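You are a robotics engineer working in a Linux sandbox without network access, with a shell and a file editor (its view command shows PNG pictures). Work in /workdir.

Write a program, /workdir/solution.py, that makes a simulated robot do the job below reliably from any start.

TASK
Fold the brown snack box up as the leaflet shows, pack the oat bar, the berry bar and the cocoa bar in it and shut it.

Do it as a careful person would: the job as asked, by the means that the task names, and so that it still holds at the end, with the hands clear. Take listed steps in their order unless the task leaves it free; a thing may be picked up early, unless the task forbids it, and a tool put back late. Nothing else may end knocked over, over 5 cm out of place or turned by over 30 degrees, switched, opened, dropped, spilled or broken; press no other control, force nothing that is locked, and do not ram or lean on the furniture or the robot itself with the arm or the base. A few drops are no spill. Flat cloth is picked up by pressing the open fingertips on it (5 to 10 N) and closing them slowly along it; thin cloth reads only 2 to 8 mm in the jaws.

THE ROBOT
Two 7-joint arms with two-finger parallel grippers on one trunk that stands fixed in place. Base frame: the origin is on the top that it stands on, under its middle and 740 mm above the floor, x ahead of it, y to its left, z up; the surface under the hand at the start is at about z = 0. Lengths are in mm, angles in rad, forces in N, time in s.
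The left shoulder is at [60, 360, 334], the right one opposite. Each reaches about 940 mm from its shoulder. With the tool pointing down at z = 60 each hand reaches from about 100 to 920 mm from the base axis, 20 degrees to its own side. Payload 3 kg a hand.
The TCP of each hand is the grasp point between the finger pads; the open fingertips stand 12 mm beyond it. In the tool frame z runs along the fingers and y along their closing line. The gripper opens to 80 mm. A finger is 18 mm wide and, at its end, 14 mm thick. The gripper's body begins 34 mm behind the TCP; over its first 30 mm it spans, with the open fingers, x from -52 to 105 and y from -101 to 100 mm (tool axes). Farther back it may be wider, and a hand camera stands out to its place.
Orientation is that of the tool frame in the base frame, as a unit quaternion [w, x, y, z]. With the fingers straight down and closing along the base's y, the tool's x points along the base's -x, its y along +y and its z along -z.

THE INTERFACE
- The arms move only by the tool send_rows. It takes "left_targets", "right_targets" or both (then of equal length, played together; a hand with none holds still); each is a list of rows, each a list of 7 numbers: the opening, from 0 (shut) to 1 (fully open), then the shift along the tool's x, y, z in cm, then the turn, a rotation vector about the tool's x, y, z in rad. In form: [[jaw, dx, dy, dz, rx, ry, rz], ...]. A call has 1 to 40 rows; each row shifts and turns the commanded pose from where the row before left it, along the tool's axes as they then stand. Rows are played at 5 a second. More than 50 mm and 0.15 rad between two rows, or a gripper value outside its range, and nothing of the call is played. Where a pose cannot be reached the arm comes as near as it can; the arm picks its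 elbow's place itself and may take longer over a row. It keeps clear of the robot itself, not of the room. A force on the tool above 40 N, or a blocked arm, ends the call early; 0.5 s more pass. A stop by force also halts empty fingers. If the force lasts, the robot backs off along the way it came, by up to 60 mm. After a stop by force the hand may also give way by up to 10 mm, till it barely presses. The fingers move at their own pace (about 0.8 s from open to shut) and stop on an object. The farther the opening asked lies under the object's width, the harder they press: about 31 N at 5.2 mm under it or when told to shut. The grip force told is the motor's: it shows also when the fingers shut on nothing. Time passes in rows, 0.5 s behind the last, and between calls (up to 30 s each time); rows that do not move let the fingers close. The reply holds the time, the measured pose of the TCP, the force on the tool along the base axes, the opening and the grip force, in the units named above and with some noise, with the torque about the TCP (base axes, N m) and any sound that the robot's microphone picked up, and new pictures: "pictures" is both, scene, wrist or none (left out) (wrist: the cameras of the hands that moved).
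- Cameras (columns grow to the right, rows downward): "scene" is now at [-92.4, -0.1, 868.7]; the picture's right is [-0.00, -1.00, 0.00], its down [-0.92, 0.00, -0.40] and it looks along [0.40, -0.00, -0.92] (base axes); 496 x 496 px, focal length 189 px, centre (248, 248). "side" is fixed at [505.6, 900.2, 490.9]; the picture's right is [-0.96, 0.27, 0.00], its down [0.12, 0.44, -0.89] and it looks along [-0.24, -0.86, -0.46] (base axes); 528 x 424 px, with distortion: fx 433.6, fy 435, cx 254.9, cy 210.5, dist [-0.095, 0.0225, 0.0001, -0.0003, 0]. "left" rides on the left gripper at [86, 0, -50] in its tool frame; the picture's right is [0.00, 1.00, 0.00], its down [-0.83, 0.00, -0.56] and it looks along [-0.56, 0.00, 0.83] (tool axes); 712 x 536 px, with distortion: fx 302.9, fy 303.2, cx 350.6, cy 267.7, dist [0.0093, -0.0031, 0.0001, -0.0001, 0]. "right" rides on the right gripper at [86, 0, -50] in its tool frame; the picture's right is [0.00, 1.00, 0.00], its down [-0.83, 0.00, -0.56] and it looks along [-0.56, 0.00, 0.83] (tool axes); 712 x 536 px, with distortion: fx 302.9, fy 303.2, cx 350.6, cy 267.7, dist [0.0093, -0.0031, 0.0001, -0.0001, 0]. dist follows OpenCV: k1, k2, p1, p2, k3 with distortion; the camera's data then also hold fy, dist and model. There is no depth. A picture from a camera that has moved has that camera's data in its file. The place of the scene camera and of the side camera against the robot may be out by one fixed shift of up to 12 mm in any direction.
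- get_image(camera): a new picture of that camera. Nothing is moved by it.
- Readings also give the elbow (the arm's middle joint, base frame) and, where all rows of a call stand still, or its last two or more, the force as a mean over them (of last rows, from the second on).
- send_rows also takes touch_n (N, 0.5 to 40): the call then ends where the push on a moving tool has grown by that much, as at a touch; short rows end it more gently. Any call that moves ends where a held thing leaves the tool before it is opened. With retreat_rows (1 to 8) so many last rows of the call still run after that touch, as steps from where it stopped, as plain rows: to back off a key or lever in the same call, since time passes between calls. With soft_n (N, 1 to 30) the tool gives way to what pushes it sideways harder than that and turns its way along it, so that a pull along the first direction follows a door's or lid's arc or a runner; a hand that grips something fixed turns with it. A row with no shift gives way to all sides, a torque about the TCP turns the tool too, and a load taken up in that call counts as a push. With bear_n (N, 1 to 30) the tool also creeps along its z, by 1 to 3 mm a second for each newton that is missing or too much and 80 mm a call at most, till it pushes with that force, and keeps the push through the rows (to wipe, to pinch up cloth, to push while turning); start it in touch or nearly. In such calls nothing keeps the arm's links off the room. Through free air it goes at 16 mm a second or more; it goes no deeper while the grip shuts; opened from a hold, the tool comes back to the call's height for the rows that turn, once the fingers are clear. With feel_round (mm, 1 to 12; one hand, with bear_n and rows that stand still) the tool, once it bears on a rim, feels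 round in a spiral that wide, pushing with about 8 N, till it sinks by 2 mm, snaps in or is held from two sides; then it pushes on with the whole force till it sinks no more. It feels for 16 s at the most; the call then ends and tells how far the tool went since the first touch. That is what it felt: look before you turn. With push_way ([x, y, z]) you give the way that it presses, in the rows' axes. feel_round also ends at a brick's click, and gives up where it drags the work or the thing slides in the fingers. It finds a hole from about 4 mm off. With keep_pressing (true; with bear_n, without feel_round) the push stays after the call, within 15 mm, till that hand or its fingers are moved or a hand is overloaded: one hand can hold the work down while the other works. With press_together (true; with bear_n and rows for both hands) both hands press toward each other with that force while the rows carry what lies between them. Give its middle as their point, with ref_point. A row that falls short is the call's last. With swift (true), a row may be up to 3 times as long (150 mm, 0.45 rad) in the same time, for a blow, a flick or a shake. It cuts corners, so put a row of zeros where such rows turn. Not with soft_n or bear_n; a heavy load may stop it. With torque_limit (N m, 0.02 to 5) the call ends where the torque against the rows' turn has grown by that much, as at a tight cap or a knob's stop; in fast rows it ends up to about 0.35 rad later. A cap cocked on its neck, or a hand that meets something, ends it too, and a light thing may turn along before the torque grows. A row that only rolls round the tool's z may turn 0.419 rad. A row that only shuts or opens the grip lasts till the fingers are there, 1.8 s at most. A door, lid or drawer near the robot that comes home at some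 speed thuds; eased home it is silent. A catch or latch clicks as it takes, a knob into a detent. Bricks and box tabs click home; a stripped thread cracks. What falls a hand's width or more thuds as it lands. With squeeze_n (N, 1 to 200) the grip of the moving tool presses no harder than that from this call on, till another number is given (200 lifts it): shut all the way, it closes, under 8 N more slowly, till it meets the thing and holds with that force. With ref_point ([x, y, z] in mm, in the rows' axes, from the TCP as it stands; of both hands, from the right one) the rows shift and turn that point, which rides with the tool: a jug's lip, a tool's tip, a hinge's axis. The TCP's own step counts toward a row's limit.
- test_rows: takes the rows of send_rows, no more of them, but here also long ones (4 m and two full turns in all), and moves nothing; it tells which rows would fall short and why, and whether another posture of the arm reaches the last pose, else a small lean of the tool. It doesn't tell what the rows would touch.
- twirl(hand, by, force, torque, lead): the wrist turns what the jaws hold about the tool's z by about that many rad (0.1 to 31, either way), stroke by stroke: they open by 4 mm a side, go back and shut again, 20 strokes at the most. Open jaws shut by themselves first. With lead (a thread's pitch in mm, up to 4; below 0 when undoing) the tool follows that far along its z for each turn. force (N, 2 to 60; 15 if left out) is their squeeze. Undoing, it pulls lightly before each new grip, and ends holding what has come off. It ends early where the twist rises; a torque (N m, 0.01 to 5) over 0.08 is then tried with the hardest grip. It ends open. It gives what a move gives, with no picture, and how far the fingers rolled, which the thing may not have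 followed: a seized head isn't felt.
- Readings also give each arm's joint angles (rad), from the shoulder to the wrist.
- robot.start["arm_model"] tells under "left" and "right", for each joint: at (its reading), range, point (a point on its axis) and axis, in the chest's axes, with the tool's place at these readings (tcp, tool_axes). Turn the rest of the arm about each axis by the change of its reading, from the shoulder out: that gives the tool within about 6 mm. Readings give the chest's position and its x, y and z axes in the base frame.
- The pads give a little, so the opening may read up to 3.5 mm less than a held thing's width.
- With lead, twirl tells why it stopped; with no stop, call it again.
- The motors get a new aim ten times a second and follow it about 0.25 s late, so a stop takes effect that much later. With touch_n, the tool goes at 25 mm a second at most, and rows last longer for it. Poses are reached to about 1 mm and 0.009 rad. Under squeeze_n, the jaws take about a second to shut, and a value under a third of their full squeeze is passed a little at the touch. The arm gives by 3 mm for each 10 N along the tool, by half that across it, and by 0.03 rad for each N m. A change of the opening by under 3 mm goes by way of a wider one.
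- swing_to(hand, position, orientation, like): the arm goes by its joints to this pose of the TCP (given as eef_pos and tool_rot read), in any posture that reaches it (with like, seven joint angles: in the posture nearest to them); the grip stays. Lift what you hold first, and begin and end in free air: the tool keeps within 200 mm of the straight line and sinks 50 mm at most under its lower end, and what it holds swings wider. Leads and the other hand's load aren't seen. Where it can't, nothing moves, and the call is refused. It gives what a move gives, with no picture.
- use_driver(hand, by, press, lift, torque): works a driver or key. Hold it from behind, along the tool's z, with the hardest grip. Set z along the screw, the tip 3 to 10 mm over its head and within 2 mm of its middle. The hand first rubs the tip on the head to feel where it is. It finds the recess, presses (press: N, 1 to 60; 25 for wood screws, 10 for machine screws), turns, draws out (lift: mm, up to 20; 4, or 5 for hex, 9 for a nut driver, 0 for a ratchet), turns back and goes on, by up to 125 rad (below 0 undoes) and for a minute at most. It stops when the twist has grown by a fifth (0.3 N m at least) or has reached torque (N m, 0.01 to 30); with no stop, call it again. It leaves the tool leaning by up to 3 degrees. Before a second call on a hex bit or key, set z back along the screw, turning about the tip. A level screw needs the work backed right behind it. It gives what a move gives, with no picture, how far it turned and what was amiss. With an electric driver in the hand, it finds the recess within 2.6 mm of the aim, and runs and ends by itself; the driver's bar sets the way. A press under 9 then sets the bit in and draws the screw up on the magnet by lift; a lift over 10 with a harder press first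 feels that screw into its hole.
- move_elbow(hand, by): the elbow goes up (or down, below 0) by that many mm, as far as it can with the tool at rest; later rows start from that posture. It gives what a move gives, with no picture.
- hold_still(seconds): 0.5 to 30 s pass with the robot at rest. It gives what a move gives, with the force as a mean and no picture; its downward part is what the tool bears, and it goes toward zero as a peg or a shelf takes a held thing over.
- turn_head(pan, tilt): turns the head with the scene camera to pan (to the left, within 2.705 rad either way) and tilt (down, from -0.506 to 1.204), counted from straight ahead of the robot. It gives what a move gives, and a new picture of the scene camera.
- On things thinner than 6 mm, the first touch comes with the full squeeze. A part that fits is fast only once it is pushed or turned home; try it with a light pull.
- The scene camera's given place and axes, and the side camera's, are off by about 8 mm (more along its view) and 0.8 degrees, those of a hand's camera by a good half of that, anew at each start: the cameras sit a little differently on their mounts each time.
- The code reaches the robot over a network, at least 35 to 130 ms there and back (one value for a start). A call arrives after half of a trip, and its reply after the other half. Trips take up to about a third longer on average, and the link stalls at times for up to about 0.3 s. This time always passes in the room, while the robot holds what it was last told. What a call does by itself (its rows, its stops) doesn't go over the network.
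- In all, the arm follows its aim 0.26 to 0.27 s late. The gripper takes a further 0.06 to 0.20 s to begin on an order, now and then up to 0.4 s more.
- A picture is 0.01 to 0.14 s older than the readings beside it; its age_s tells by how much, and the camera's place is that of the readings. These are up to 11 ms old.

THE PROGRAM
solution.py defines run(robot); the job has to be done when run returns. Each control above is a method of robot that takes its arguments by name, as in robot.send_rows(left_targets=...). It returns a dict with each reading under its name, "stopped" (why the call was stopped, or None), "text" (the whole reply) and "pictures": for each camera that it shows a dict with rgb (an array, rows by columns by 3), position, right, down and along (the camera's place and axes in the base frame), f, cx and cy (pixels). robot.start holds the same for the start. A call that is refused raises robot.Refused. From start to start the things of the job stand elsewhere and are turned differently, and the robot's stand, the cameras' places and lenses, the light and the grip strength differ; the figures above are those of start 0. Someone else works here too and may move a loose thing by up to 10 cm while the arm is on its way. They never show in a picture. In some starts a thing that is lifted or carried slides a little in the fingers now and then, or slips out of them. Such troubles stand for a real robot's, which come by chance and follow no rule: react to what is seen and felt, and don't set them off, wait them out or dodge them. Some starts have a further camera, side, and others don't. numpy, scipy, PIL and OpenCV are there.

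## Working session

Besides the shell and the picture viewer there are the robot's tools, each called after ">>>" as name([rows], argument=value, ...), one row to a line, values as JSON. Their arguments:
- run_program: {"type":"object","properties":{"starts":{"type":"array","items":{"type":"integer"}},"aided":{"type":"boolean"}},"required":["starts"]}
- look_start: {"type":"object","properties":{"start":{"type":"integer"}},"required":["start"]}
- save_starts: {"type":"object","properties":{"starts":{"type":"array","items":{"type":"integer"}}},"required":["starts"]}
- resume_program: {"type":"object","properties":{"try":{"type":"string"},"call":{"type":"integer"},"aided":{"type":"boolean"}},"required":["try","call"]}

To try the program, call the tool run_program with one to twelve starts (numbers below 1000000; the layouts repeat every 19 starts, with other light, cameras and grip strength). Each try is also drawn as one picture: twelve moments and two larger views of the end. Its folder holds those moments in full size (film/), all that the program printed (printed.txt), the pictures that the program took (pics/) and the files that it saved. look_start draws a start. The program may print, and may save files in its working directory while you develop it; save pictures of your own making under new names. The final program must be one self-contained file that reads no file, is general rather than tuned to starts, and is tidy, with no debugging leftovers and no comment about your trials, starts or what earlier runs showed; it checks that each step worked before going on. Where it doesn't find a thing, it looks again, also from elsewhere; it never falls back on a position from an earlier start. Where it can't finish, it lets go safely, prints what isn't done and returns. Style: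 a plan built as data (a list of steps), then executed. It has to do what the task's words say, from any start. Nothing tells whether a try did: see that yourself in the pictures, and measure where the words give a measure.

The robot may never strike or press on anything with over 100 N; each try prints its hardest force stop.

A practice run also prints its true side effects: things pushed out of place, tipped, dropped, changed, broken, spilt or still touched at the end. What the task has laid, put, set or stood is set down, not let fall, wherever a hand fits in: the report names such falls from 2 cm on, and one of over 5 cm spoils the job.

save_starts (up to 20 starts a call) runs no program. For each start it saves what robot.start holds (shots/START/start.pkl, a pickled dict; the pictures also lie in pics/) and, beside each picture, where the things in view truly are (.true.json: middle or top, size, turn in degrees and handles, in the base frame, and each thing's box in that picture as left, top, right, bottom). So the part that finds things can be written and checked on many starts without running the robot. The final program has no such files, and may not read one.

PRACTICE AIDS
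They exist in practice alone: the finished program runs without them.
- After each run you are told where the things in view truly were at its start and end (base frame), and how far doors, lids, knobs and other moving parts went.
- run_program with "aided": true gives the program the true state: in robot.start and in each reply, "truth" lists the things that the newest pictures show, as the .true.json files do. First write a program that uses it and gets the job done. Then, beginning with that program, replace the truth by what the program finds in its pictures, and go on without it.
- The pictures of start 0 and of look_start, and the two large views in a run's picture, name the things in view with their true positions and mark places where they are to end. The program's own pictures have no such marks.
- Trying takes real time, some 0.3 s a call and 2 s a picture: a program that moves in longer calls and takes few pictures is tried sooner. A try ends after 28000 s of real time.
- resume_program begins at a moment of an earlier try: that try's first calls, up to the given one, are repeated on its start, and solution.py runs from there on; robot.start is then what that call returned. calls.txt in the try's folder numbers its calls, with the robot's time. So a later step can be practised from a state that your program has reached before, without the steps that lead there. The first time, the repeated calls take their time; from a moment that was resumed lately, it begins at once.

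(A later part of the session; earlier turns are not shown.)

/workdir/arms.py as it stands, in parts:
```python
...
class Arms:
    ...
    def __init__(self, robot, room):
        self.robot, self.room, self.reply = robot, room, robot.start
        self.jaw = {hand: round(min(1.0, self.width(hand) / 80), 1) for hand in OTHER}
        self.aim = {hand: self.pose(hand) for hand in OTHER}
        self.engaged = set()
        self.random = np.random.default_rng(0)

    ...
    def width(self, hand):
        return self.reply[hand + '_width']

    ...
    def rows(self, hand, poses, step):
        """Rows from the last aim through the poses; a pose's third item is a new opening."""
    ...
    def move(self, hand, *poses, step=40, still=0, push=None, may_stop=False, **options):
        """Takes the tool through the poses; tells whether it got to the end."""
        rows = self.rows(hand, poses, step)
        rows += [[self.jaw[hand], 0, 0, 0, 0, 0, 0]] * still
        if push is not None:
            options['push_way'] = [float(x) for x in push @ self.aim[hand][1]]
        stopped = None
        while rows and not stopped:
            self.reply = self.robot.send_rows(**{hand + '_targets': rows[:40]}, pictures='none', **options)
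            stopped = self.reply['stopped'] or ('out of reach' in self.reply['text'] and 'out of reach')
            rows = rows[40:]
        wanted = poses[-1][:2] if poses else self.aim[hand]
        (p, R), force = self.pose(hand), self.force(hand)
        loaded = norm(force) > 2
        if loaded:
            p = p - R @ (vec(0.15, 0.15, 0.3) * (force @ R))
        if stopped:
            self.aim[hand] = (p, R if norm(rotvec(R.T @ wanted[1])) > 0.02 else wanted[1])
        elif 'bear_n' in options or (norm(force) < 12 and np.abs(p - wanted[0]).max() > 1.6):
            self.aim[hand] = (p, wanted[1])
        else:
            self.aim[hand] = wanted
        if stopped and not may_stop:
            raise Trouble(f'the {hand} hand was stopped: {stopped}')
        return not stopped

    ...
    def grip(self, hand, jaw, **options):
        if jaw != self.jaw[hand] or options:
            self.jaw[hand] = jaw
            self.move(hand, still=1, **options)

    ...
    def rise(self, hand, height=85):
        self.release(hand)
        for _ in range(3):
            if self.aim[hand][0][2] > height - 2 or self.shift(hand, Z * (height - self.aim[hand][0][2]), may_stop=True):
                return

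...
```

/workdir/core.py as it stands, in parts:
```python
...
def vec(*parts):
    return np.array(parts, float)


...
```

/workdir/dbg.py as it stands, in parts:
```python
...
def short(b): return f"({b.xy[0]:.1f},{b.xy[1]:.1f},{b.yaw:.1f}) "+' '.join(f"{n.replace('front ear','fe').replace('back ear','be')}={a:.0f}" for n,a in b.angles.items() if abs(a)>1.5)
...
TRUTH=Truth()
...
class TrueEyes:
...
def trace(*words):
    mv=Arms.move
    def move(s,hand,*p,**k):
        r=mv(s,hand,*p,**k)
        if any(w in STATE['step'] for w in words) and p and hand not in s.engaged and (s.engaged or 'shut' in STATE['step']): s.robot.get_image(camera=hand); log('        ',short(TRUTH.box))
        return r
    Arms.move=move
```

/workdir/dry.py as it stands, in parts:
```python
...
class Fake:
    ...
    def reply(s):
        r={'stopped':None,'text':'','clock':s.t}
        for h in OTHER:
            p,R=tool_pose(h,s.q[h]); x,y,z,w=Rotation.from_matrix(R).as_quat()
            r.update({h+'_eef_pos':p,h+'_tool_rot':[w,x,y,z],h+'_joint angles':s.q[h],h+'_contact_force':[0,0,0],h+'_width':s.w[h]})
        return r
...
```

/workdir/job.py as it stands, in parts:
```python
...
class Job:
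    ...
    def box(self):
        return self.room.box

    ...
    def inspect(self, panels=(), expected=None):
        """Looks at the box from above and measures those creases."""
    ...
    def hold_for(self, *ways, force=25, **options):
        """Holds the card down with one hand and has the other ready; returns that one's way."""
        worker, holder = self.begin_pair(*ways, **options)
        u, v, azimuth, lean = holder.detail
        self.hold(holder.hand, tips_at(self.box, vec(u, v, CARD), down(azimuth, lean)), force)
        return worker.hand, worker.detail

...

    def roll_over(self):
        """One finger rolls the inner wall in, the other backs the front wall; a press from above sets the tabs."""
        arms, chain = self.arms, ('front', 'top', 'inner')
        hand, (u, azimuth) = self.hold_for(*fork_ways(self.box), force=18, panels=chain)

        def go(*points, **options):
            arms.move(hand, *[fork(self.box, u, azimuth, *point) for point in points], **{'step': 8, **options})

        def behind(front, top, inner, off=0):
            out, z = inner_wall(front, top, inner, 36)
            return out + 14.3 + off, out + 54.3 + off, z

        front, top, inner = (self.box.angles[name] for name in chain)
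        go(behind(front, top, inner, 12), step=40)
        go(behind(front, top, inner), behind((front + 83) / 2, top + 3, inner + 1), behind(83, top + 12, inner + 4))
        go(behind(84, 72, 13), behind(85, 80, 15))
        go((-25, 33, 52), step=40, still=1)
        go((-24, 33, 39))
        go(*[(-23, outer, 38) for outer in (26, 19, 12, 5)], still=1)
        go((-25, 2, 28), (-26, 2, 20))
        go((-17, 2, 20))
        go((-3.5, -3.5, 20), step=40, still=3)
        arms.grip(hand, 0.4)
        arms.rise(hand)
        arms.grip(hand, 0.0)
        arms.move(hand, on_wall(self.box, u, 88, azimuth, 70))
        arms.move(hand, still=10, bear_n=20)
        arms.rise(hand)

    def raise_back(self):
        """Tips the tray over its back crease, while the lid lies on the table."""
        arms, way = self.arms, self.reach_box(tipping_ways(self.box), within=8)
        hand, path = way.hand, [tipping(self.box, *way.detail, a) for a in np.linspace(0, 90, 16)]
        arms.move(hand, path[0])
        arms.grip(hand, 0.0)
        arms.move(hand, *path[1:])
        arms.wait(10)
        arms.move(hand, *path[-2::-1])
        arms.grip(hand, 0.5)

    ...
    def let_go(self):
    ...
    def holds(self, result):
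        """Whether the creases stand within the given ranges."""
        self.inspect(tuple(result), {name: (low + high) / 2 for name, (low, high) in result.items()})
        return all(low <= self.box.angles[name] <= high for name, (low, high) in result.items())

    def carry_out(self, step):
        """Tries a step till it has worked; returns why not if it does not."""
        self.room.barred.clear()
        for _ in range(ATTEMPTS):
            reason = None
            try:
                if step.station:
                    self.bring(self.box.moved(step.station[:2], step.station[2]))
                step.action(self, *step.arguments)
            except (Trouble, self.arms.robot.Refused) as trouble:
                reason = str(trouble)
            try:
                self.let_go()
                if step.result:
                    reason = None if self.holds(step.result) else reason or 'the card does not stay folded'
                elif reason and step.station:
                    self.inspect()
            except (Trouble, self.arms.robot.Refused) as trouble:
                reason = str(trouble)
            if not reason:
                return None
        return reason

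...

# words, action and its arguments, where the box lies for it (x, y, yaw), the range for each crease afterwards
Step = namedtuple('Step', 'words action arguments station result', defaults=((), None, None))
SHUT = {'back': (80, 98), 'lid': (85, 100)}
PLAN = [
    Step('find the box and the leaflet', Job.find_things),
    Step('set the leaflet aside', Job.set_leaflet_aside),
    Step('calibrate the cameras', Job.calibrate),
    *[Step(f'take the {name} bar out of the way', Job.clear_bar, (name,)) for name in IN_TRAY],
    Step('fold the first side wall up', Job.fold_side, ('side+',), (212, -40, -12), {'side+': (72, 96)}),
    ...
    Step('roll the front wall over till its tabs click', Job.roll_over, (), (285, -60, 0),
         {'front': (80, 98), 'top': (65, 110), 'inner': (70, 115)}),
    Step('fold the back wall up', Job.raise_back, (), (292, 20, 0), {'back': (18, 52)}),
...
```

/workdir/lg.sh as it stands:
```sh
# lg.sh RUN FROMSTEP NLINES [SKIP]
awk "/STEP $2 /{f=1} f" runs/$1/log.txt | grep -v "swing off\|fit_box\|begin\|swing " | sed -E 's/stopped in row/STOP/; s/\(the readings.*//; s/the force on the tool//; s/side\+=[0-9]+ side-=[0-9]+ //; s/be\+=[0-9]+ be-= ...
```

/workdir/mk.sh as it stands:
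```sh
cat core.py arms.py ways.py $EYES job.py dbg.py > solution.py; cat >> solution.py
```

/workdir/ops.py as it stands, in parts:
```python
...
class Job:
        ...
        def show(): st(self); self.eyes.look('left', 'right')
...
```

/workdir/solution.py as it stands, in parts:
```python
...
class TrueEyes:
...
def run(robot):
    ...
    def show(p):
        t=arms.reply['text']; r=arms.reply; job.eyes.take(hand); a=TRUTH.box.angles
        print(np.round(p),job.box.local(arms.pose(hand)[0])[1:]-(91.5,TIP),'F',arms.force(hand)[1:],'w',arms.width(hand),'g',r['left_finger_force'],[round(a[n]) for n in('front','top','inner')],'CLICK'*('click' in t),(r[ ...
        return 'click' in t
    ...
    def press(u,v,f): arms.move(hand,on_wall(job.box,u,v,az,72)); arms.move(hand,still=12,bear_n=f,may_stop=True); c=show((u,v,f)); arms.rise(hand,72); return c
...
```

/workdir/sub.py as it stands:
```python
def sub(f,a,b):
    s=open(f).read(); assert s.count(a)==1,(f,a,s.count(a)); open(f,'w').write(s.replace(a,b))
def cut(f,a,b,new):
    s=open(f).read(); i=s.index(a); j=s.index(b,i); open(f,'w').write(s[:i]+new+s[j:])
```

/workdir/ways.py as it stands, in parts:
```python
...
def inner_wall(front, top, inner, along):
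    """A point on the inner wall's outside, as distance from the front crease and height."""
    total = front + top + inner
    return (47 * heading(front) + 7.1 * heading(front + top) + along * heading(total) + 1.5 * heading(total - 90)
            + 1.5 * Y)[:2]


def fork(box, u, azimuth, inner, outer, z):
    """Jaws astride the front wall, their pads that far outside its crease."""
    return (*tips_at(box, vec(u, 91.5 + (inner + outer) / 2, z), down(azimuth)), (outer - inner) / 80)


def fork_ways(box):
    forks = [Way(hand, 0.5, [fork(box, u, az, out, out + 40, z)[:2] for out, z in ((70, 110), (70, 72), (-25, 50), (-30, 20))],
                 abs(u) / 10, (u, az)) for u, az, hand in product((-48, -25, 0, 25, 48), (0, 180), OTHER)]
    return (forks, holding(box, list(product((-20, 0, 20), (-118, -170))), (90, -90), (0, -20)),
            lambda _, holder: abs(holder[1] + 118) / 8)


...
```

>>> resume_program(try="065_start8", call=295, aided=true)

```text
start 8: the program ran to its end; ended at 528 s after 54 calls; force stops 2, the hardest at 46 N; side effects: sb box is still touched; sb box right back ear is still touched; sb box left back ear is still touched; picture: runs/096_start8/film.png
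truly, at the start (base frame, mm): brown snack box middle [180.0, -29.0, 2.0], turned -177.0 degrees; oat bar middle [523.0, 417.0, 10.0], turned -24.0 degrees; brown snack box inside top [180.0, -30.0, 3.0], turned -177.0 degrees; berry bar middle [302.0, 453.0, 10.0], turned 119.0 degrees; cocoa bar middle [376.0, -563.0, 10.0], turned -75.0 degrees; battery pack middle [500.0, 270.0, 13.0], turned -168.0 degrees; leaflet middle [415.0, -79.0, 133.0], turned -89.0 degrees; charging chart middle [761.0, -50.0, 133.0], turned 90.0 degrees; brown snack box left back ear middle [297.0, -137.0, 2.0], turned to 0.0 degrees (shut 90.0, open 0.0); brown snack box left lid wing middle [294.0, -251.0, 2.0], turned to 0.0 degrees (shut 90.0, open 0.0); brown snack box left side middle [290.0, -22.0, 2.0], turned to 0.0 degrees (shut 90.0, open 0.0); brown snack box left front ear middle [283.0, 95.0, 2.0], turned to -0.0 degrees (shut 90.0, open 0.0)
truly, at the end (base frame, mm): brown snack box middle [293.0, -109.0, 2.0], turned -179.0 degrees; oat bar middle [523.0, 417.0, 10.0], turned -24.0 degrees; brown snack box inside top [293.0, -111.0, 3.0], turned -179.0 degrees; berry bar middle [302.0, 453.0, 10.0], turned 119.0 degrees; cocoa bar middle [376.0, -563.0, 10.0], turned -75.0 degrees; brown snack box back wall middle [295.0, -225.0, 2.0], turned to 0.0 degrees (shut 90.0, open 0.0); brown snack box wall top middle [292.0, 11.0, 42.0], turned to 44.8 degrees (shut 90.0, open 0.0); brown snack box inner wall middle [292.0, -10.0, 56.0], turned to 55.4 degrees (shut 90.0, open 0.0); brown snack box left back ear middle [372.0, -174.0, 27.0], turned to 149.5 degrees (shut 90.0, open 0.0); brown snack box front wall middle [292.0, -3.0, 20.0], turned to 51.6 degrees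 (shut 90.0, open 0.0); brown snack box right back ear middle [227.0, -187.0, 29.0], turned to 115.7 degrees (shut 90.0, open 0.0); brown snack box left side middle [385.0, -108.0, 25.0], turned to 78.2 degrees (shut 90.0, open 0.0); brown snack box right front ear middle [230.0, -20.0, 30.0], turned to 85.2 degrees (shut 90.0, open 0.0); brown snack box right side middle [202.0, -111.0, 25.0], turned to 79.6 degrees (shut 90.0, open 0.0); brown snack box lid middle [296.0, -335.0, 2.0], turned to -0.0 degrees (shut 90.0, open 0.0); brown snack box left lid wing middle [397.0, -336.0, 2.0], turned to 0.1 degrees (shut 90.0, open 0.0)
truly, parts that move: brown snack box left back ear turns from 90 (shut) to 0 (open) degrees: 0 at the start, 0 to 151 on the way, 149.5 at the end; brown snack box left lid wing turns from 90 (shut) to 0 (open) degrees: 0 at the start, 0 to 0.1 on the way, 0.1 at the end; brown snack box left side turns from 90 (shut) to 0 (open) degrees: 0 at the start, 0 to 90.4 on the way, 78.2 at the end; brown snack box left front ear turns from 90 (shut) to 0 (open) degrees: -0 at the start, -0 to 89.2 on the way, 89.2 at the end; brown snack box back wall turns from 90 (shut) to 0 (open) degrees: -0 at the start, -0.1 to 10.7 on the way, 0 at the end; brown snack box inner wall turns from 90 (shut) to 0 (open) degrees: 4.1 at the start, 4.1 to 108 on the way, 55.4 at the end; brown snack box right back ear turns from 90 (shut) to 0 (open) degrees: 85 at the start, 84.8 to 115.8 on the way, 115.7 at the end; brown snack box wall top turns from 90 (shut) to 0 (open) degrees: 29.3 at the start, 29.3 to 97.6 on the way, 44.8 at the end
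end 0 0 s; real 0 cpu 1 (0.0,0.0,0.0) 
(289.4,-58.3,0.3) side+=79 fe+=88 fe-=85 be+=86 be-=85 front=51 top=29 inner=4
[ 62. 102.  81.] [82.1 81.6] F [0.4 0.2] w 40.1 g 0.1 [51, 29, 4]  
[-7. 33. 82.] [13.  81.7] F [0.6 0.9] w 39.6 g 0.1 [86, 38, 6]  
[-24.  16.  52.] [-4.6 53.8] F [-1.6  4.6] w 40.2 g 0.7 [89, 63, 26]  
[-25  33  52] [ 3.7 53.9] F [-1.5  2.9] w 58.3 g 0.6 [88, 65, 25]  
[-24  33  39] [ 4.2 41.1] F [-0.4  4.2] w 57.6 g 0.3 [87, 92, 23]  
[-23   5  38] [-9.7 40.6] F [-0.4  5.9] w 28.0 g 0.0 [90, 94, 23]  
[-26   2  20] [-12.8  21.5] F [0.7 4.9] w 28.2 g 1.8 [91, 98, 47]  
[-17   2  20] [-8.4 21.5] F [-1.7  2.5] w 20.5 g 9.3 [90, 97, 60]  
[-4. -4. 20.] [-4.6 23.5] F [-3.   7.8] w 11.7 g 32.6 [90, 70, 103]  
[0] [-4.4 69.3] F [ 0.7 -0.6] w 31.8 g 0.0 [90, 70, 108]  
[ 70 110  90] [90.6 90.8] F [-0.6  0.7] w 39.7 g 0.2 [90, 70, 108]  
[17. 57. 15.] [39.7 18.9] F [1.2 1. ] w 36.6 g 0.2 [68, 50, 58]  stopped in row 3 (left hand): the force on the tool passed i
[ 8. 48. 15.] [28.1 15.5] F [2.4 3.2] w 39.4 g 0.1 [87, 48, 55]  
[-24.  16.  52.] [-2.9 51.5] F [4.8 1. ] w 39.3 g 0.1 [91, 44, 55]  
[-25  33  52] [ 5.8 52.1] F [3.9 0.3] w 57.8 g 0.0 [89, 43, 55]  
[-24  33  39] [ 5.4 40.1] F [ 2.1 -0.6] w 57.0 g 0.1 [89, 43, 55]  
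[-23   5  38] [-8.3 37.6] F [3.1 0.1] w 27.2 g 0.1 [88, 41, 54]  
[-30   2  13] [-13.6  28.8] F [2.  1.9] w 33.3 g 0.1 [86, 43, 51]  stopped in row 5 (left hand): the force on the tool passed i
[-23   2  13] [-9.3 15.2] F [1.9 2.8] w 25.4 g 0.1 [84, 44, 51]  
[-16   2  13] [-5.8 14. ] F [ 0.8 -0.7] w 18.3 g 0.1 [76, 46, 52]  
[-9  2 13] [-2.5 14.1] F [-0.3  0. ] w 11.0 g 0.1 [72, 46, 53]  
[-4. -4. 13.] [-2.7 13.6] F [-0.6  1.7] w 0.1 g 32.7 [73, 44, 56]  
[-16   9  13] [-2.4 13.5] F [2.  0.4] w 24.9 g 0.0 [75, 44, 55]  
[0] [-3.8 73.1] F [-0.3  1. ] w 0.0 g 32.9 [52, 45, 55]  
[1] [-3.8 73.1] F [-0.3  1. ] w 0.0 g 32.9 [52, 45, 55]  
['stopped', 'text', 'clock', 'chest position', 'chest axes', 'head pan, tilt', 'stops so far', 'truth', 'pictures']
```

```bash
cd /workdir; (cat x_roll.txt; cat <<'E'
    for z in (19,17,14):
        go((-25, 2, 28),(-27,2,z)); go((-17,2,z))
        go((-3.5,-3.5,z),step=40,still=3)
        if arms.width(hand)<12.5: break
        go((-25,2,z),step=40,still=2)
    arms.grip(hand,0.4); arms.rise(hand); show((0,)); arms.grip(hand,0.0)
    if TRUTH.box.angles['inner']>90:
      for p in ((0,88,8),(0,88,14),(0,88,20),(0,88,26),(0,88,30),(45,88,30),(-45,88,30),(0,80,30)):
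        if press(*p): break
    show((1,))
E
) | sh mk.sh
```

```text
(no output)
```

>>> resume_program(try="065_start8", call=295, aided=true)

```text
start 8: the program ran to its end; ended at 548 s after 65 calls; force stops 0; side effects: sb box inner is still touched; sb box back is still touched; picture: runs/097_start8/film.png
truly, at the start (base frame, mm): brown snack box middle [180.0, -29.0, 2.0], turned -177.0 degrees; oat bar middle [523.0, 417.0, 10.0], turned -24.0 degrees; brown snack box inside top [180.0, -30.0, 3.0], turned -177.0 degrees; berry bar middle [302.0, 453.0, 10.0], turned 119.0 degrees; cocoa bar middle [376.0, -563.0, 10.0], turned -75.0 degrees; battery pack middle [500.0, 270.0, 13.0], turned -168.0 degrees; leaflet middle [415.0, -79.0, 133.0], turned -89.0 degrees; charging chart middle [761.0, -50.0, 133.0], turned 90.0 degrees; brown snack box left back ear middle [297.0, -137.0, 2.0], turned to 0.0 degrees (shut 90.0, open 0.0); brown snack box left lid wing middle [294.0, -251.0, 2.0], turned to 0.0 degrees (shut 90.0, open 0.0); brown snack box left side middle [290.0, -22.0, 2.0], turned to 0.0 degrees (shut 90.0, open 0.0); brown snack box left front ear middle [283.0, 95.0, 2.0], turned to -0.0 degrees (shut 90.0, open 0.0)
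truly, at the end (base frame, mm): brown snack box middle [290.0, -59.0, 2.0], turned -180.0 degrees; oat bar middle [523.0, 417.0, 10.0], turned -24.0 degrees; brown snack box inside top [290.0, -60.0, 3.0], turned -180.0 degrees; berry bar middle [302.0, 453.0, 10.0], turned 119.0 degrees; cocoa bar middle [376.0, -563.0, 10.0], turned -75.0 degrees; brown snack box inner wall middle [290.0, 34.0, 52.0], turned to 60.4 degrees (shut 90.0, open 0.0); brown snack box back wall middle [290.0, -174.0, 1.0], turned to -0.1 degrees (shut 90.0, open 0.0); brown snack box wall top middle [290.0, 58.0, 44.0], turned to 51.5 degrees (shut 90.0, open 0.0); brown snack box left back ear middle [353.0, -148.0, 28.0], turned to 86.3 degrees (shut 90.0, open 0.0); brown snack box front wall middle [290.0, 46.0, 21.0], turned to 56.0 degrees (shut 90.0, open 0.0); brown snack box right front ear middle [230.0, 32.0, 28.0], turned to 85.0 degrees (shut 90.0, open 0.0); brown snack box right back ear middle [227.0, -149.0, 28.0], turned to 84.9 degrees (shut 90.0, open 0.0); brown snack box lid middle [290.0, -284.0, 2.0], turned to 0.5 degrees (shut 90.0, open 0.0); brown snack box left side middle [379.0, -59.0, 25.0], turned to 84.0 degrees (shut 90.0, open 0.0); brown snack box right side middle [201.0, -59.0, 25.0], turned to 84.1 degrees (shut 90.0, open 0.0); brown snack box left lid wing middle [391.0, -287.0, 2.0], turned to 0.1 degrees (shut 90.0, open 0.0)
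truly, parts that move: brown snack box left back ear turns from 90 (shut) to 0 (open) degrees: 0 at the start, 0 to 86.3 on the way, 86.3 at the end; brown snack box left lid wing turns from 90 (shut) to 0 (open) degrees: 0 at the start, 0 to 0.1 on the way, 0.1 at the end; brown snack box left side turns from 90 (shut) to 0 (open) degrees: 0 at the start, 0 to 90.5 on the way, 84 at the end; brown snack box left front ear turns from 90 (shut) to 0 (open) degrees: -0 at the start, -0 to 89.2 on the way, 89.2 at the end; brown snack box back wall turns from 90 (shut) to 0 (open) degrees: -0 at the start, -0.1 to -0 on the way, -0.1 at the end; brown snack box inner wall turns from 90 (shut) to 0 (open) degrees: 4.1 at the start, 4.1 to 109.8 on the way, 60.4 at the end; brown snack box right back ear turns from 90 (shut) to 0 (open) degrees: 85 at the start, 84.9 to 85 on the way, 84.9 at the end; brown snack box wall top turns from 90 (shut) to 0 (open) degrees: 29.3 at the start, 29.3 to 98.1 on the way, 51.5 at the end
end 0 0 s; real 0 cpu 1 (0.0,0.0,0.0) 
(289.4,-58.3,0.3) side+=79 fe+=88 fe-=85 be+=86 be-=85 front=51 top=29 inner=4
[ 62. 102.  81.] [82.1 81.6] F [0.4 0.2] w 40.1 g 0.1 [51, 29, 4]  
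[-7. 33. 82.] [12.8 81.9] F [0.6 1. ] w 39.6 g 0.1 [86, 39, 6]  
[-24.  16.  52.] [-4.9 53.9] F [-1.3  4.3] w 40.2 g 0.6 [89, 64, 24]  
[-25  33  52] [ 3.7 53.9] F [-1.6  3.1] w 58.3 g 0.6 [88, 66, 23]  
[-24  33  39] [ 3.4 41.5] F [-0.4  4.5] w 57.5 g 0.3 [88, 92, 22]  
[-23   5  38] [-9.5 40.3] F [-0.6  6.3] w 27.8 g 0.0 [90, 96, 22]  
[-27   2  19] [-13.   21.8] F [2.1 7.3] w 29.0 g 4.3 [90, 98, 46]  
[-17   2  19] [-8.7 20.3] F [-1.6  3.6] w 20.9 g 11.2 [90, 97, 60]  
[-4. -4. 19.] [-5.4 22.2] F [-5.1  6.8] w 14.1 g 39.2 [90, 75, 94]  
[-25   2  19] [-11.1  19.3] F [0.2 0. ] w 27.0 g 1.8 [88, 78, 74]  
[-27   2  17] [-12.7  18.1] F [-0.4  1.3] w 32.2 g 0.2 [88, 78, 70]  
[-17   2  17] [-7.4 17.7] F [ 0.1 -0.5] w 19.1 g 2.8 [89, 82, 82]  stopped in row 1 (left hand): the held thing left the tool; 
[-4. -4. 17.] [-3.2 18.8] F [1.9 3.8] w 8.9 g 42.9 [90, 70, 110]  
[0] [-2.7 70.5] F [-0.3 -0.2] w 32.1 g 0.0 [90, 70, 108]  
[ 0 88  8] [-3.7 51.9] F [2.6 5.9] w 0.0 g 33.5 [90, 70, 108]  
[ 0 88 14] [-3.2 51.6] F [ 3.5 14.2] w 0.0 g 33.4 [90, 70, 107]  
[ 0 88 20] [-4.7 51.5] F [ 6. 19.] w 0.0 g 33.2 [90, 69, 108]  
[ 0 88 26] [-2.9 51.4] F [ 6.2 25.2] w 0.0 g 33.1 [90, 70, 107]  
[ 0 88 30] [-3.8 51.5] F [ 6.3 31. ] w 0.0 g 32.9 [91, 70, 107]  
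[45 88 30] [-2.4 51. ] F [ 6.4 30.1] w 0.0 g 33.6 [91, 70, 106]  
[-45  88  30] [-3.6 51.5] F [ 7.  29.7] w 0.0 g 33.3 [91, 70, 106]  
[ 0 80 30] [-13.4  48.5] F [ 5.9 30.7] w 0.0 g 33.6 [90, 69, 106]  
[1] [-12.8  57.8] F [0.1 0.3] w 0.0 g 32.9 [56, 52, 60]
```

```bash
cd /workdir; sed -i "s/\[round(a\[n\]) for n in('front','top','inner')\]/[a[n] for n in('front','top','inner')],round(91.5+inner_wall(a['front'],a['top'],a['inner'],48)[0]-1.5,1)/" x_roll.txt; (cat x_roll.txt; cat <<'E'
    go((-26, 2, 28),(-30,2,18),(-30,2,14))
    for i in (-23,-16,-9): go((i,2,14),still=2)
    go((-3.5,-3.5,14),step=40,still=3)
    arms.move(hand,still=3,squeeze_n=8,may_stop=True); show((8,))
    for f in (14,20,28):
        arms.move(hand,still=8,bear_n=f,may_stop=True); show((f,))
    arms.grip(hand,0.3,squeeze_n=200,may_stop=True); show((2,)); arms.rise(hand); show((0,)); arms.grip(hand,0.0)
    if 90<TRUTH.box.angles['inner'] and TRUTH.box.angles['top']<82:
      for p in ((0,88,8),(0,88,14),(0,88,20),(0,88,26)):
        if press(*p): break
    show((1,))
E
) | sh mk.sh
```

```text
(no output)
```

>>> resume_program(try="065_start8", call=295, aided=true)

```text
start 8: the program ran to its end; ended at 516 s after 38 calls; force stops 1, the hardest at 40 N; side effects: sb box back is still touched; picture: runs/098_start8/film.png
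truly, at the start (base frame, mm): brown snack box middle [180.0, -29.0, 2.0], turned -177.0 degrees; oat bar middle [523.0, 417.0, 10.0], turned -24.0 degrees; brown snack box inside top [180.0, -30.0, 3.0], turned -177.0 degrees; berry bar middle [302.0, 453.0, 10.0], turned 119.0 degrees; cocoa bar middle [376.0, -563.0, 10.0], turned -75.0 degrees; battery pack middle [500.0, 270.0, 13.0], turned -168.0 degrees; leaflet middle [415.0, -79.0, 133.0], turned -89.0 degrees; charging chart middle [761.0, -50.0, 133.0], turned 90.0 degrees; brown snack box left back ear middle [297.0, -137.0, 2.0], turned to 0.0 degrees (shut 90.0, open 0.0); brown snack box left lid wing middle [294.0, -251.0, 2.0], turned to 0.0 degrees (shut 90.0, open 0.0); brown snack box left side middle [290.0, -22.0, 2.0], turned to 0.0 degrees (shut 90.0, open 0.0); brown snack box left front ear middle [283.0, 95.0, 2.0], turned to -0.0 degrees (shut 90.0, open 0.0)
truly, at the end (base frame, mm): brown snack box middle [289.0, -59.0, 2.0], turned -180.0 degrees; oat bar middle [523.0, 417.0, 10.0], turned -24.0 degrees; brown snack box inside top [289.0, -61.0, 3.0], turned -180.0 degrees; berry bar middle [302.0, 453.0, 10.0], turned 119.0 degrees; cocoa bar middle [376.0, -563.0, 10.0], turned -75.0 degrees; brown snack box back wall middle [290.0, -174.0, 2.0], turned to -0.0 degrees (shut 90.0, open 0.0); brown snack box wall top middle [289.0, 30.0, 49.0], turned to 88.2 degrees (shut 90.0, open 0.0); brown snack box left back ear middle [350.0, -149.0, 25.0], turned to 86.2 degrees (shut 90.0, open 0.0); brown snack box inner wall middle [289.0, 26.0, 26.0], turned to 90.9 degrees (shut 90.0, open 0.0); brown snack box front wall middle [289.0, 33.0, 25.0], turned to 89.4 degrees (shut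 90.0, open 0.0); brown snack box right back ear middle [229.0, -150.0, 25.0], turned to 84.9 degrees (shut 90.0, open 0.0); brown snack box right front ear middle [231.0, 29.0, 26.0], turned to 89.6 degrees (shut 90.0, open 0.0); brown snack box lid middle [290.0, -284.0, 2.0], turned to 0.0 degrees (shut 90.0, open 0.0); brown snack box left side middle [376.0, -59.0, 25.0], turned to 89.1 degrees (shut 90.0, open 0.0); brown snack box left lid wing middle [390.0, -287.0, 2.0], turned to 0.1 degrees (shut 90.0, open 0.0); brown snack box right side middle [202.0, -59.0, 25.0], turned to 89.1 degrees (shut 90.0, open 0.0)
truly, parts that move: brown snack box left back ear turns from 90 (shut) to 0 (open) degrees: 0 at the start, 0 to 86.3 on the way, 86.2 at the end; brown snack box left lid wing turns from 90 (shut) to 0 (open) degrees: 0 at the start, 0 to 0.1 on the way, 0.1 at the end; brown snack box left side turns from 90 (shut) to 0 (open) degrees: 0 at the start, 0 to 90.5 on the way, 89.1 at the end; brown snack box left front ear turns from 90 (shut) to 0 (open) degrees: -0 at the start, -0 to 89.2 on the way, 89.2 at the end; brown snack box back wall turns from 90 (shut) to 0 (open) degrees: -0 at the start, -0.1 to 0.2 on the way, -0 at the end; brown snack box inner wall turns from 90 (shut) to 0 (open) degrees: 4.1 at the start, 4.1 to 106.7 on the way, 90.9 at the end; brown snack box right back ear turns from 90 (shut) to 0 (open) degrees: 85 at the start, 84.9 to 85 on the way, 84.9 at the end; brown snack box wall top turns from 90 (shut) to 0 (open) degrees: 29.3 at the start, 29.3 to 97.8 on the way, 88.2 at the end
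end 0 0 s; real 0 cpu 1 (0.0,0.0,0.0) 
(289.4,-58.3,0.3) side+=79 fe+=88 fe-=85 be+=86 be-=85 front=51 top=29 inner=4
[ 62. 102.  81.] [82.1 81.6] F [0.4 0.2] w 40.1 g 0.1 [51.0, 29.3, 4.1] 127.0  
[-7. 33. 82.] [12.8 81.9] F [0.6 1. ] w 39.6 g 0.1 [85.6, 38.6, 6.0] 59.8  
[-24.  16.  52.] [-4.8 54.1] F [-1.2  4.6] w 40.2 g 0.5 [89.0, 60.9, 28.0] 36.8  
[-25  33  52] [ 3.2 53.7] F [-1.8  4.1] w 58.3 g 0.7 [88.0, 63.3, 26.8] 37.5  
[-24  33  39] [ 3.8 41.6] F [-0.4  4.3] w 57.6 g 0.3 [87.1, 89.3, 25.4] 40.2  
[-23   5  38] [-9.6 40. ] F [0.2 4.5] w 28.1 g 0.0 [90.2, 95.9, 22.4] 39.9  
[-30   2  14] [-14.7  15.2] F [0.6 3.9] w 31.9 g 1.3 [90.6, 97.8, 47.3] 54.2  
[-23   2  14] [-11.1  15.4] F [-2.2  2. ] w 28.1 g 0.8 [89.7, 96.9, 55.5] 59.4  
[-16   2  14] [-8.6 15.7] F [-5.   0.3] w 21.1 g 20.2 [88.7, 92.5, 68.0] 65.5  
[-9  2 14] [-5.  16.3] F [-5.5  7.1] w 14.4 g 24.6 [89.0, 74.8, 95.6] 73.7  
[-4. -4. 14.] [-2.2 16.3] F [-1.6  0.6] w 9.1 g 42.6 [89.9, 73.5, 106.7] 81.9  stopped in row 1 (left hand): the force on the tool passed i
[8] [-2.5 16.3] F [2.  0.6] w 9.3 g 10.6 [89.9, 73.7, 106.5] 81.9  
[14] [-2.6 14.5] F [ 6.1 13.4] w 9.5 g 10.7 [90.1, 80.1, 100.4] 81.9 CLICK 
[20] [-3.6  4.2] F [ 2.6 13.2] w 9.4 g 10.0 [89.6, 83.3, 97.2] 81.9  
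[28] [-3.5  3.5] F [ 6.6 28.7] w 9.4 g 10.6 [89.6, 87.6, 93.0] 81.9  
[2] [-3.7  3.7] F [-0.2  1. ] w 24.5 g 0.0 [89.4, 88.2, 90.9] 80.6  
[0] [-1.7 62.2] F [-0.4 -0.7] w 24.5 g 0.1 [89.4, 88.2, 90.9] 80.6  
[1] [-1.9 62.1] F [0.1 0.1] w 0.0 g 30.0 [89.4, 88.2, 90.9] 80.6
```

```bash
cd /workdir; python3 - <<'E'
from sub import *
cut('job.py','    def roll_over(self):','    def raise_back(self):','''    def roll_over(self):
        """One finger rolls the inner wall in, the other backs the front wall; sliding down both, they set the tabs."""
        arms, chain = self.arms, ('front', 'top', 'inner')
        hand, (u, azimuth) = self.hold_for(*fork_ways(self.box), force=18, panels=chain)

        def go(*points, **options):
            arms.move(hand, *[fork(self.box, u, azimuth, *point) for point in points], **{'step': 8, **options})

        def behind(front, top, inner, off=0):
            out, z = inner_wall(front, top, inner, 36)
            return out + 14.3 + off, out + 54.3 + off, z

        front, top, inner = (self.box.angles[name] for name in chain)
        if front + top + inner > 240:
            go((-30, 15, 75), (-30, 15, 12), step=20)
        else:
            go(behind(front, top, inner, 12), step=40)
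            go(behind(front, top, inner), behind((front + 83) / 2, top + 3, inner + 1),
               behind(83, min(top + 12, 66), min(inner + 4, 12)), behind(84, 72, 13), behind(85, 80, 15))
            go((-25, 33, 52), step=40, still=1)
            go((-24, 33, 39), *[(-23, outer, 38) for outer in (26, 19, 12, 5)], still=1)
            go((-26, 2, 28), (-30, 2, 18), (-30, 2, 11))
        for inside in (-23, -16, -9):
            go((inside, 2, 11), still=2, may_stop=True)
        go((-3, -3, 11), step=40, still=4, squeeze_n=24, may_stop=True)
        if arms.width(hand) < 12:
            arms.move(hand, still=3, squeeze_n=8, may_stop=True)
            arms.move(hand, still=16, bear_n=24, may_stop=True)
        arms.grip(hand, 0.4, squeeze_n=200, may_stop=True)

''')
sub('job.py',"reason = None if self.holds(step.result) else reason or 'the card does not stay folded'","worked = self.holds(step.result) and self.arms.clicks >= step.clicks\n                    reason = None if worked else reason or 'the card does not stay folded'")
sub('job.py',"""# words, action and its arguments, where the box lies for it (x, y, yaw), the range for each crease afterwards
Step = namedtuple('Step', 'words action arguments station result', defaults=((), None, None))""","""# words, action and its arguments, where the box lies for it (x, y, yaw), the range for each crease afterwards, tabs heard
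Step = namedtuple('Step', 'words action arguments station result clicks', defaults=((), None, None, 0))""")
sub('job.py',"{'front': (80, 98), 'top': (65, 110), 'inner': (70, 115)}),","{'front': (80, 98), 'top': (65, 110), 'inner': (70, 115)}, 2),")
sub('arms.py',"        self.engaged = set()\n","        self.engaged, self.clicks = set(), 0\n")
sub('arms.py',"            rows = rows[40:]\n","            self.clicks += sum(line.count('click') for line in self.reply['text'].split('\\n') if 'heard' in line)\n            rows = rows[40:]\n")
E
(cat x_roll.txt; cat <<'E'
    go((-25, 2, 28),(-26,2,22)); go((-17,2,22))
    go((-3.5,-3.5,22),step=40,still=3)
    arms.grip(hand,0.4,may_stop=True); arms.rise(hand); show((0,))
    job.room.easel=(vec(512,-79),0); job.room.ahead=610; job.room.wall=-700
    job.let_go(); job.inspect(); print(short(job.box)); trace('roll_over')
    print(job.carry_out(PLAN[13]._replace(station=None) if 0 else PLAN[13]), arms.clicks)
    show((1,))
E
) | sed 's/job.room.easel=(vec(512,-79),0)/job.room.easel=TRUTH.easel/' | sh mk.sh
```

```text
(no output)
```

>>> resume_program(try="065_start8", call=295, aided=true)

```text
start 8: the program ran to its end; ended at 560 s after 73 calls; force stops 0; side effects: none; picture: runs/099_start8/film.png
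truly, at the start (base frame, mm): brown snack box middle [180.0, -29.0, 2.0], turned -177.0 degrees; oat bar middle [523.0, 417.0, 10.0], turned -24.0 degrees; brown snack box inside top [180.0, -30.0, 3.0], turned -177.0 degrees; berry bar middle [302.0, 453.0, 10.0], turned 119.0 degrees; cocoa bar middle [376.0, -563.0, 10.0], turned -75.0 degrees; battery pack middle [500.0, 270.0, 13.0], turned -168.0 degrees; leaflet middle [415.0, -79.0, 133.0], turned -89.0 degrees; charging chart middle [761.0, -50.0, 133.0], turned 90.0 degrees; brown snack box left back ear middle [297.0, -137.0, 2.0], turned to 0.0 degrees (shut 90.0, open 0.0); brown snack box left lid wing middle [294.0, -251.0, 2.0], turned to 0.0 degrees (shut 90.0, open 0.0); brown snack box left side middle [290.0, -22.0, 2.0], turned to 0.0 degrees (shut 90.0, open 0.0); brown snack box left front ear middle [283.0, 95.0, 2.0], turned to -0.0 degrees (shut 90.0, open 0.0)
truly, at the end (base frame, mm): brown snack box middle [289.0, -59.0, 2.0], turned -180.0 degrees; oat bar middle [523.0, 417.0, 10.0], turned -24.0 degrees; brown snack box inside top [289.0, -60.0, 3.0], turned -180.0 degrees; berry bar middle [302.0, 453.0, 10.0], turned 119.0 degrees; cocoa bar middle [376.0, -563.0, 10.0], turned -75.0 degrees; brown snack box wall top middle [289.0, 30.0, 49.0], turned to 79.7 degrees (shut 90.0, open 0.0); brown snack box left front ear middle [347.0, 30.0, 26.0], turned to 89.6 degrees (shut 90.0, open 0.0); brown snack box inner wall middle [289.0, 26.0, 27.0], turned to 99.3 degrees (shut 90.0, open 0.0); brown snack box front wall middle [289.0, 33.0, 25.0], turned to 89.5 degrees (shut 90.0, open 0.0); brown snack box left side middle [376.0, -58.0, 25.0], turned to 88.8 degrees (shut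 90.0, open 0.0); brown snack box right front ear middle [231.0, 29.0, 26.0], turned to 89.6 degrees (shut 90.0, open 0.0); brown snack box left back ear middle [351.0, -148.0, 26.0], turned to 86.3 degrees (shut 90.0, open 0.0); brown snack box right side middle [202.0, -59.0, 25.0], turned to 88.8 degrees (shut 90.0, open 0.0); brown snack box right back ear middle [229.0, -150.0, 26.0], turned to 84.9 degrees (shut 90.0, open 0.0); brown snack box back wall middle [290.0, -174.0, 2.0], turned to -0.0 degrees (shut 90.0, open 0.0); leaflet middle [579.0, -183.0, 133.0], turned -84.0 degrees
truly, parts that move: brown snack box left back ear turns from 90 (shut) to 0 (open) degrees: 0 at the start, 0 to 86.3 on the way, 86.3 at the end; brown snack box left lid wing turns from 90 (shut) to 0 (open) degrees: 0 at the start, 0 to 0.1 on the way, 0.1 at the end; brown snack box left side turns from 90 (shut) to 0 (open) degrees: 0 at the start, 0 to 90.4 on the way, 88.8 at the end; brown snack box left front ear turns from 90 (shut) to 0 (open) degrees: -0 at the start, -0 to 89.6 on the way, 89.6 at the end; brown snack box back wall turns from 90 (shut) to 0 (open) degrees: -0 at the start, -0.1 to 0.2 on the way, -0 at the end; brown snack box inner wall turns from 90 (shut) to 0 (open) degrees: 4.1 at the start, 4.1 to 109.6 on the way, 99.3 at the end; brown snack box right back ear turns from 90 (shut) to 0 (open) degrees: 85 at the start, 84.9 to 85 on the way, 84.9 at the end; brown snack box wall top turns from 90 (shut) to 0 (open) degrees: 29.3 at the start, 29.3 to 98.2 on the way, 79.7 at the end
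end 0 0 s; real 0 cpu 1 (0.0,0.0,0.0) 
(289.4,-58.3,0.3) side+=79 fe+=88 fe-=85 be+=86 be-=85 front=51 top=29 inner=4
[ 62. 102.  81.] [82.3 81.4] F [0.4 0. ] w 40.1 g 0.1 [51.0, 29.3, 4.1] 127.0  
[-7. 33. 82.] [12.5 81.7] F [0.5 1. ] w 39.6 g 0.1 [85.9, 38.4, 6.0] 59.5  
[-24.  16.  52.] [-4.6 54.2] F [-1.2  4.6] w 40.2 g 0.5 [89.1, 61.4, 27.1] 36.7  
[-25  33  52] [ 3.8 54. ] F [-1.7  3.7] w 58.3 g 0.7 [88.2, 63.6, 25.9] 37.3  
[-24  33  39] [ 3.4 41.3] F [-0.7  3.5] w 57.3 g 0.9 [88.5, 90.2, 24.3] 39.4  
[-23   5  38] [-9.5 40.1] F [0.2 4.7] w 28.3 g 0.0 [89.6, 95.9, 22.2] 40.1  
[-26   2  22] [-12.4  25.3] F [5.3 9.7] w 27.1 g 4.6 [90.6, 98.2, 43.1] 51.7  
[-17   2  22] [-7.8 25.6] F [-2.   2.2] w 34.5 g 1.6 [88.0, 91.9, 51.4] 53.4  stopped in row 1 (left hand): the held thing left the tool; 
[-4. -4. 22.] [-6.  25.5] F [-6.7  5.9] w 16.0 g 43.0 [88.7, 87.4, 75.5] 67.4  
[0] [-3.  68.1] F [-0.6 -0.9] w 31.7 g 0.2 [51.5, 53.6, 44.6] 76.7  
(289.4,-58.6,0.3) side+=79 side-=79 fe+=86 fe-=85 be+=86 be-=85 front=52 top=54 inner=45
None 2
[1] [-24.9 237.6] F [ 0.  -0.2] w 80.0 g 0.1 [89.5, 79.7, 99.3] 80.7
```

```bash
cd /workdir; sh lg.sh 099_start8 13 60
```

```text
 32 513.5 == STEP 13 roll_over real 34 cpu 2
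 33 515.6 l [ 57.6 -0. 249. ] F [-0.1 0.1 -0.2] w 40.0
 38 522.0 r [ 21.4 -123.3 23.7] F [ 0.3 -0.5 -0.7] w 79.9
 39 524.2 r [ 21.7 -123.1 17.5] F [-1.1 1.5 7.8] w 79.8 bear_n=7
 40 525.0 r [ 21.7 -123.1 17.5] F [-2.2 0.3 10.2] w 79.8
 41 526.4 r [ 21.7 -123.1 17.3] F [-2.2 0.3 17.4] w 79.6 bear_n=18
 42 527.3 l [ 25. 134.3 76.5] F [-0.5 -0.5 -0.1] w 40.0
 43 527.3 (289.4,-58.5,0.3) fe+=86 fe-=85 front=51 top=54 inner=45
 44 530.0 l [25.2 84. 68.2] F [-4.7 -2.9 8.8] w 40.4
 45 530.0 (289.4,-58.5,0.3) fe+=86 fe-=98 front=70 top=49 inner=57
 46 531.1 l [24.8 97.5 64.8] F [ 0.7 -1.1 3.8] w 58.7
 47 531.1 (289.4,-58.5,0.3) fe+=86 fe-=93 front=63 top=56 inner=59
 48 533.2 l [25.3 83.6 48.8] F [-0.6 -0.1 0.7] w 28.3
 49 533.2 (289.4,-58.3,0.3) fe+=86 fe-=89 front=84 top=65 inner=70
 50 535.6 l [25.5 78.6 22.5] F [-0. -1. -0.1] w 32.3
 51 535.6 (289.4,-58.3,0.3) fe+=86 fe-=89 front=88 top=80 inner=72
 52 537.5 l [25.5 82.1 22. ] F [-0.4 3.2 3.1] w 22.9
 53 537.5 (289.4,-58.3,0.3) fe+=86 fe-=91 front=89 top=83 inner=79
 54 539.0 l [25.4 84.8 24.2] F [-0. -3.3 -0.9] w 18.1 STOP 3 (left hand): the held thing left the tool; the commanded pose is now the measured one
 55 539.0 (289.4,-58.5,0.3) fe+=86 fe-=90 front=89 top=74 inner=95
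 56 540.3 l [25.3 86.7 23.4] F [-1.1 -4.7 1.1] w 13.0
 57 540.3 (289.4,-58.5,0.3) fe+=86 fe-=90 front=89 top=71 inner=104
 58 542.4 l [25.7 88.6 23.5] F [-0. -3. -0.4] w 9.0 squeeze_n=24
 59 542.4 (289.4,-58.5,0.3) fe+=86 fe-=90 front=90 top=70 inner=110
 60 543.7 l [25.7 88.6 23.5] F [-0.1 -2.9 -0.6] w 9.0 squeeze_n=8
 61 547.5 l [25.6 88.2 22.2] F [-4. 5.3 23.4] w 9.1 bear_n=24 heard: click, click
 62 549.4 l [25.6 88.4 22.2] F [-0.8 0.2 0.6] w 32.3 squeeze_n=200
 63 550.5 l [23.3 87.9 77.3] F [-0.2 -0.2 -0.2] w 32.3
 64 550.5 (289.6,-58.5,0.3) fe+=86 fe-=90 front=90 top=80 inner=99
 65 551.4 r [ 21.9 -123.1 18.4] F [ 0.7 -0.1 -0.2] w 79.6
 66 552.4 r [ 21.5 -123. 85. ] F [ 0.2 0.1 -0.8] w 79.6
 68 556.4 l [24.3 88.9 84.5] F [ 0. 0.4 -0.8] w 32.3
 69 557.6 l [23.5 88.9 84.5] F [-0.4 0.2 -0.8] w 80.0
```

```bash
cd /workdir; python3 - <<'E'
from sub import *
sub('job.py',"""            arms.move(hand, still=3, squeeze_n=8, may_stop=True)
            arms.move(hand, still=16, bear_n=24, may_stop=True)
""","""            for jaw, rows in ((0.0, 14), (0.2, 10)):
                arms.grip(hand, jaw, squeeze_n=6, may_stop=True)
                arms.move(hand, still=rows, bear_n=24, may_stop=True)
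""")
E
sed -n '/STEP 3 /,/STEP 4 /p' runs/092_start54/log.txt | cut -c1-330 | head -40; cat runs/092_start54/printed.txt | cut -c1-200 | head
```

```text
  67   93.8 == STEP 3 clear_bar oat real 79 cpu 6
  67   93.8    find_bar [31, 32, 33] oat [280. 367.   0.  89.] 0.0s
  67   93.8    find_bar [31, 32, 33] berry [ 333.  580.    0. -128.] 0.0s
  67   93.8    find_bar [31, 32, 33] cocoa [ 455. -292.    0. -162.] 0.0s
  67   93.8    begin 11 r[280,367,0,269,18]
  68   97.7      send_ r [ 460.  -424.9  370.1] F [-0.5  0.1  0.5] w 52.0
  69  101.0      swing r [255.4 165.8 240.9] F [ 0.4 -0.8  0.1] w 52.0
  69  101.0   REFUSED swing_to it found no way there; nothing moved
  70  103.0      send_ r [159.9 257.6  91.2] F [ 0.5  0.1 -0.5] w 52.0
  71  103.0    find_bar [34] oat [280. 367.   0.  89.] 0.0s
  72  104.2      send_ r [160.5 257.4  61. ] F [-0.4 -0.6  0. ] w 52.0
  73  106.4      send_ r [157.  257.3  20.4] F [-0.5 -0.1 -1. ] w 52.0 touch_n=4
  74  108.8      send_ r [157.2 257.4  20.5] F [-0.   0.3  0.3] w 35.5 squeeze_n=16
  75  110.0      send_ r [157.4 257.7  65.9] F [-0.   0.4 -0.8] w 35.5
  76  116.3      send_ r [ 455.  -288.4   66.5] F [ 0.5 -0.4 -0.2] w 35.5 the right forearm leant on something, up to 79 N stopped in row 27 (right hand): the arm was blocked (forearm on something outside); the commanded pose is now the measured one
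  76  116.3 !! TROUBLE the right hand was stopped: stopped in row 27 (right hand): the arm was blocked (forearm on something outside); the commanded pose is now the measured one
  77  119.0      send_ r [ 454.7 -288.8   24.7] F [-0.5  0.  -0.1] w 35.5 touch_n=3 the right forearm leant on something, up to 14 N
  78  120.1      send_ r [ 454.7 -288.7   24.7] F [-0.2  0.2 -0.5] w 47.8 squeeze_n=200
  79  121.3      send_ r [ 454.7 -286.6   69.5] F [-0.4 -0.5 -0.6] w 47.8 the right forearm leant on something, up to 48 N stopped in row 2 (right hand): the arm was blocked; the commanded pose is now the measured one
  80  122.3      send_ r [ 454.  -285.2   71.8] F [-0.4 -0.5  0.6] w 47.8 the right forearm leant on something, up to 28 N stopped in row 1 (right hand): the arm was blocked (forearm on something outside); the commanded pose is now the measured one
  81  123.2      send_ r [ 453.7 -284.    73.7] F [-0.2 -0.3 -0.1] w 47.8 the right forearm leant on something, up to 21 N stopped in row 1 (right hand): the arm was blocked; the commanded pose is now the measured one
  82  124.2      send_ r [ 452.8 -283.    76.6] F [-0.1  0.4 -0.3] w 47.8 the right forearm leant on something, up to 31 N stopped in row 1 (right hand): the arm was blocked; the commanded pose is now the measured one
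  83  125.2      send_ r [ 452.  -281.8   79.9] F [ 0.3 -0.1  0.3] w 47.8 the right forearm leant on something, up to 24 N stopped in row 1 (right hand): the arm was blocked (forearm on something outside); the commanded pose is now the measured one
  84  126.2      send_ r [ 451.5 -280.8   81.6] F [-0.1  0.3 -0.7] w 47.8 the right forearm leant on something, up to 36 N stopped in row 1 (right hand): the arm was blocked (forearm on something outside); the commanded pose is now the measured one
  85  127.2      send_ r [ 451.  -279.7   83.6] F [0.1 0.4 0.4] w 47.8 the right forearm leant on something, up to 28 N stopped in row 1 (right hand): the arm was blocked; the commanded pose is now the measured one
  86  130.3      swing r [ 460.5 -425.4  369.8] F [ 0.  -0.1 -1. ] w 47.8 the right forearm leant on something, up to 8 N
  89  130.3    find_bar [35, 36, 37] oat [ 372. -249.    0.   92.] 0.0s
  89  130.3    find_bar [35, 36, 37] berry [ 333.  580.    0. -128.] 0.0s
  89  130.3    find_bar [35, 36, 37] cocoa [ 455. -292.    0. -162.] 0.0s
  89  130.3    begin 21 r[372,-249,0,92,0] jo21
  90  134.8      send_ r [ 460.2 -425.   370.1] F [0.3 0.7 0.5] w 51.4
  91  138.3      swing r [ 455.7 -290.2   89.3] F [-0.1 -0.7  0.4] w 51.4
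  92  138.3    find_bar [38] oat [ 372. -249.    0.   92.] 0.0s
  93  139.3      send_ r [ 456.2 -288.8   59.1] F [ 0.1  0.4 -0.1] w 51.4
  94  141.6      send_ r [ 455.3 -289.4   19.4] F [ 0.6 -0.2  0. ] w 51.4 touch_n=4
  95  143.6      send_ r [ 455.3 -289.5   19.4] F [0.5 0.1 0.2] w 35.5 squeeze_n=16
  96  145.1      send_ r [ 454.8 -289.4   63.5] F [ 0.4  0.6 -0.4] w 35.5
  97  147.8      send_ r [ 621.4 -401.2   64. ] F [-0.3  0.2 -1.8] w 35.5
  98  148.8      send_ r [ 621.7 -400.    42.6] F [ 0.2  0.2 -0.5] w 35.5
  99  150.8      send_ r [ 621.6 -399.8   19.2] F [0.2 0.1 0. ] w 35.5 touch_n=3
   ! 76 3 clear_bar oat: the right hand was stopped: stopped in row 27 (right hand): the arm was blocked (forearm on something outside)
   ! 614 19 pack berry: the left hand was stopped: stopped in row 1 (left hand): the force on the tool changed by as much as was asked
   ! 628 19 pack berry: the right hand was stopped: stopped in row 1 (right hand): the force on the tool changed by as much as was ask
   ! 652 19 pack berry: the right hand was stopped: stopped in row 1 (right hand): the force on the tool changed by as much as was ask
   ! 676 19 pack berry: the right hand was stopped: stopped in row 1 (right hand): the force on the tool changed by as much as was ask
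   ! 700 19 pack berry: the left hand was stopped: stopped in row 1 (left hand): the force on the tool changed by as much as was asked
FAILED 19 pack the berry bar the left hand was stopped: stopped in row 1 (left hand): the force on the tool changed by as much as was asked; the commanded pose now lies on the row's line, as far along
end 705 1209 s; real 1256 cpu 102 (314.4,33.0,0.2) side+=84 side-=83 fe+=86 fe-=86 be+=86 be-=82 front=41 top=55 inner=63 flap=58 wing+=96 wing-=92
```

```bash
cd /workdir; ls runs/092_start54/film shots/16/pics; python3 - <<'E'
import pickle,numpy as np
f=open('runs/092_start54/looks.pkl','rb')
while True:
    r=pickle.load(f)
    if r[0]=='shot' and r[1] in(34,35,38): print(r[1],r[2],r[4]['right_joint angles'],r[4]['right_elbow'],r[4]['right_eef_pos'])
    if r[0]=='shot' and r[1]>38: break
E
```

```text
runs/092_start54/film:
00_0s.png
01_47s.png
02_116s.png
03_261s.png
04_429s.png
05_556s.png
06_712s.png
07_917s.png
08_1064s.png
09_1117s.png
10_1177s.png
11_1210s.png

shots/16/pics:
000_left.json
000_left.png
000_left.true.json
000_right.json
000_right.png
000_right.true.json
000_scene.json
000_scene.png
000_scene.true.json
000_side.json
000_side.png
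000_side.true.json
34 right [1.028, 0.862, 0.278, 1.541, -0.218, 0.471, -0.194] [191.2, -98.4, 479.2] [281.4, 366.4, 91.2]
35 scene [-0.063, -0.955, -0.002, 2.756, -0.003, 1.339, -0.061] [-149.4, -347.2, 583.0] [330.2, -378.2, 369.8]
38 right [0.271, -0.021, 0.072, 2.936, 0.003, 0.227, 1.874] [131.6, -335.0, 652.0] [372.0, -249.6, 89.3]
```

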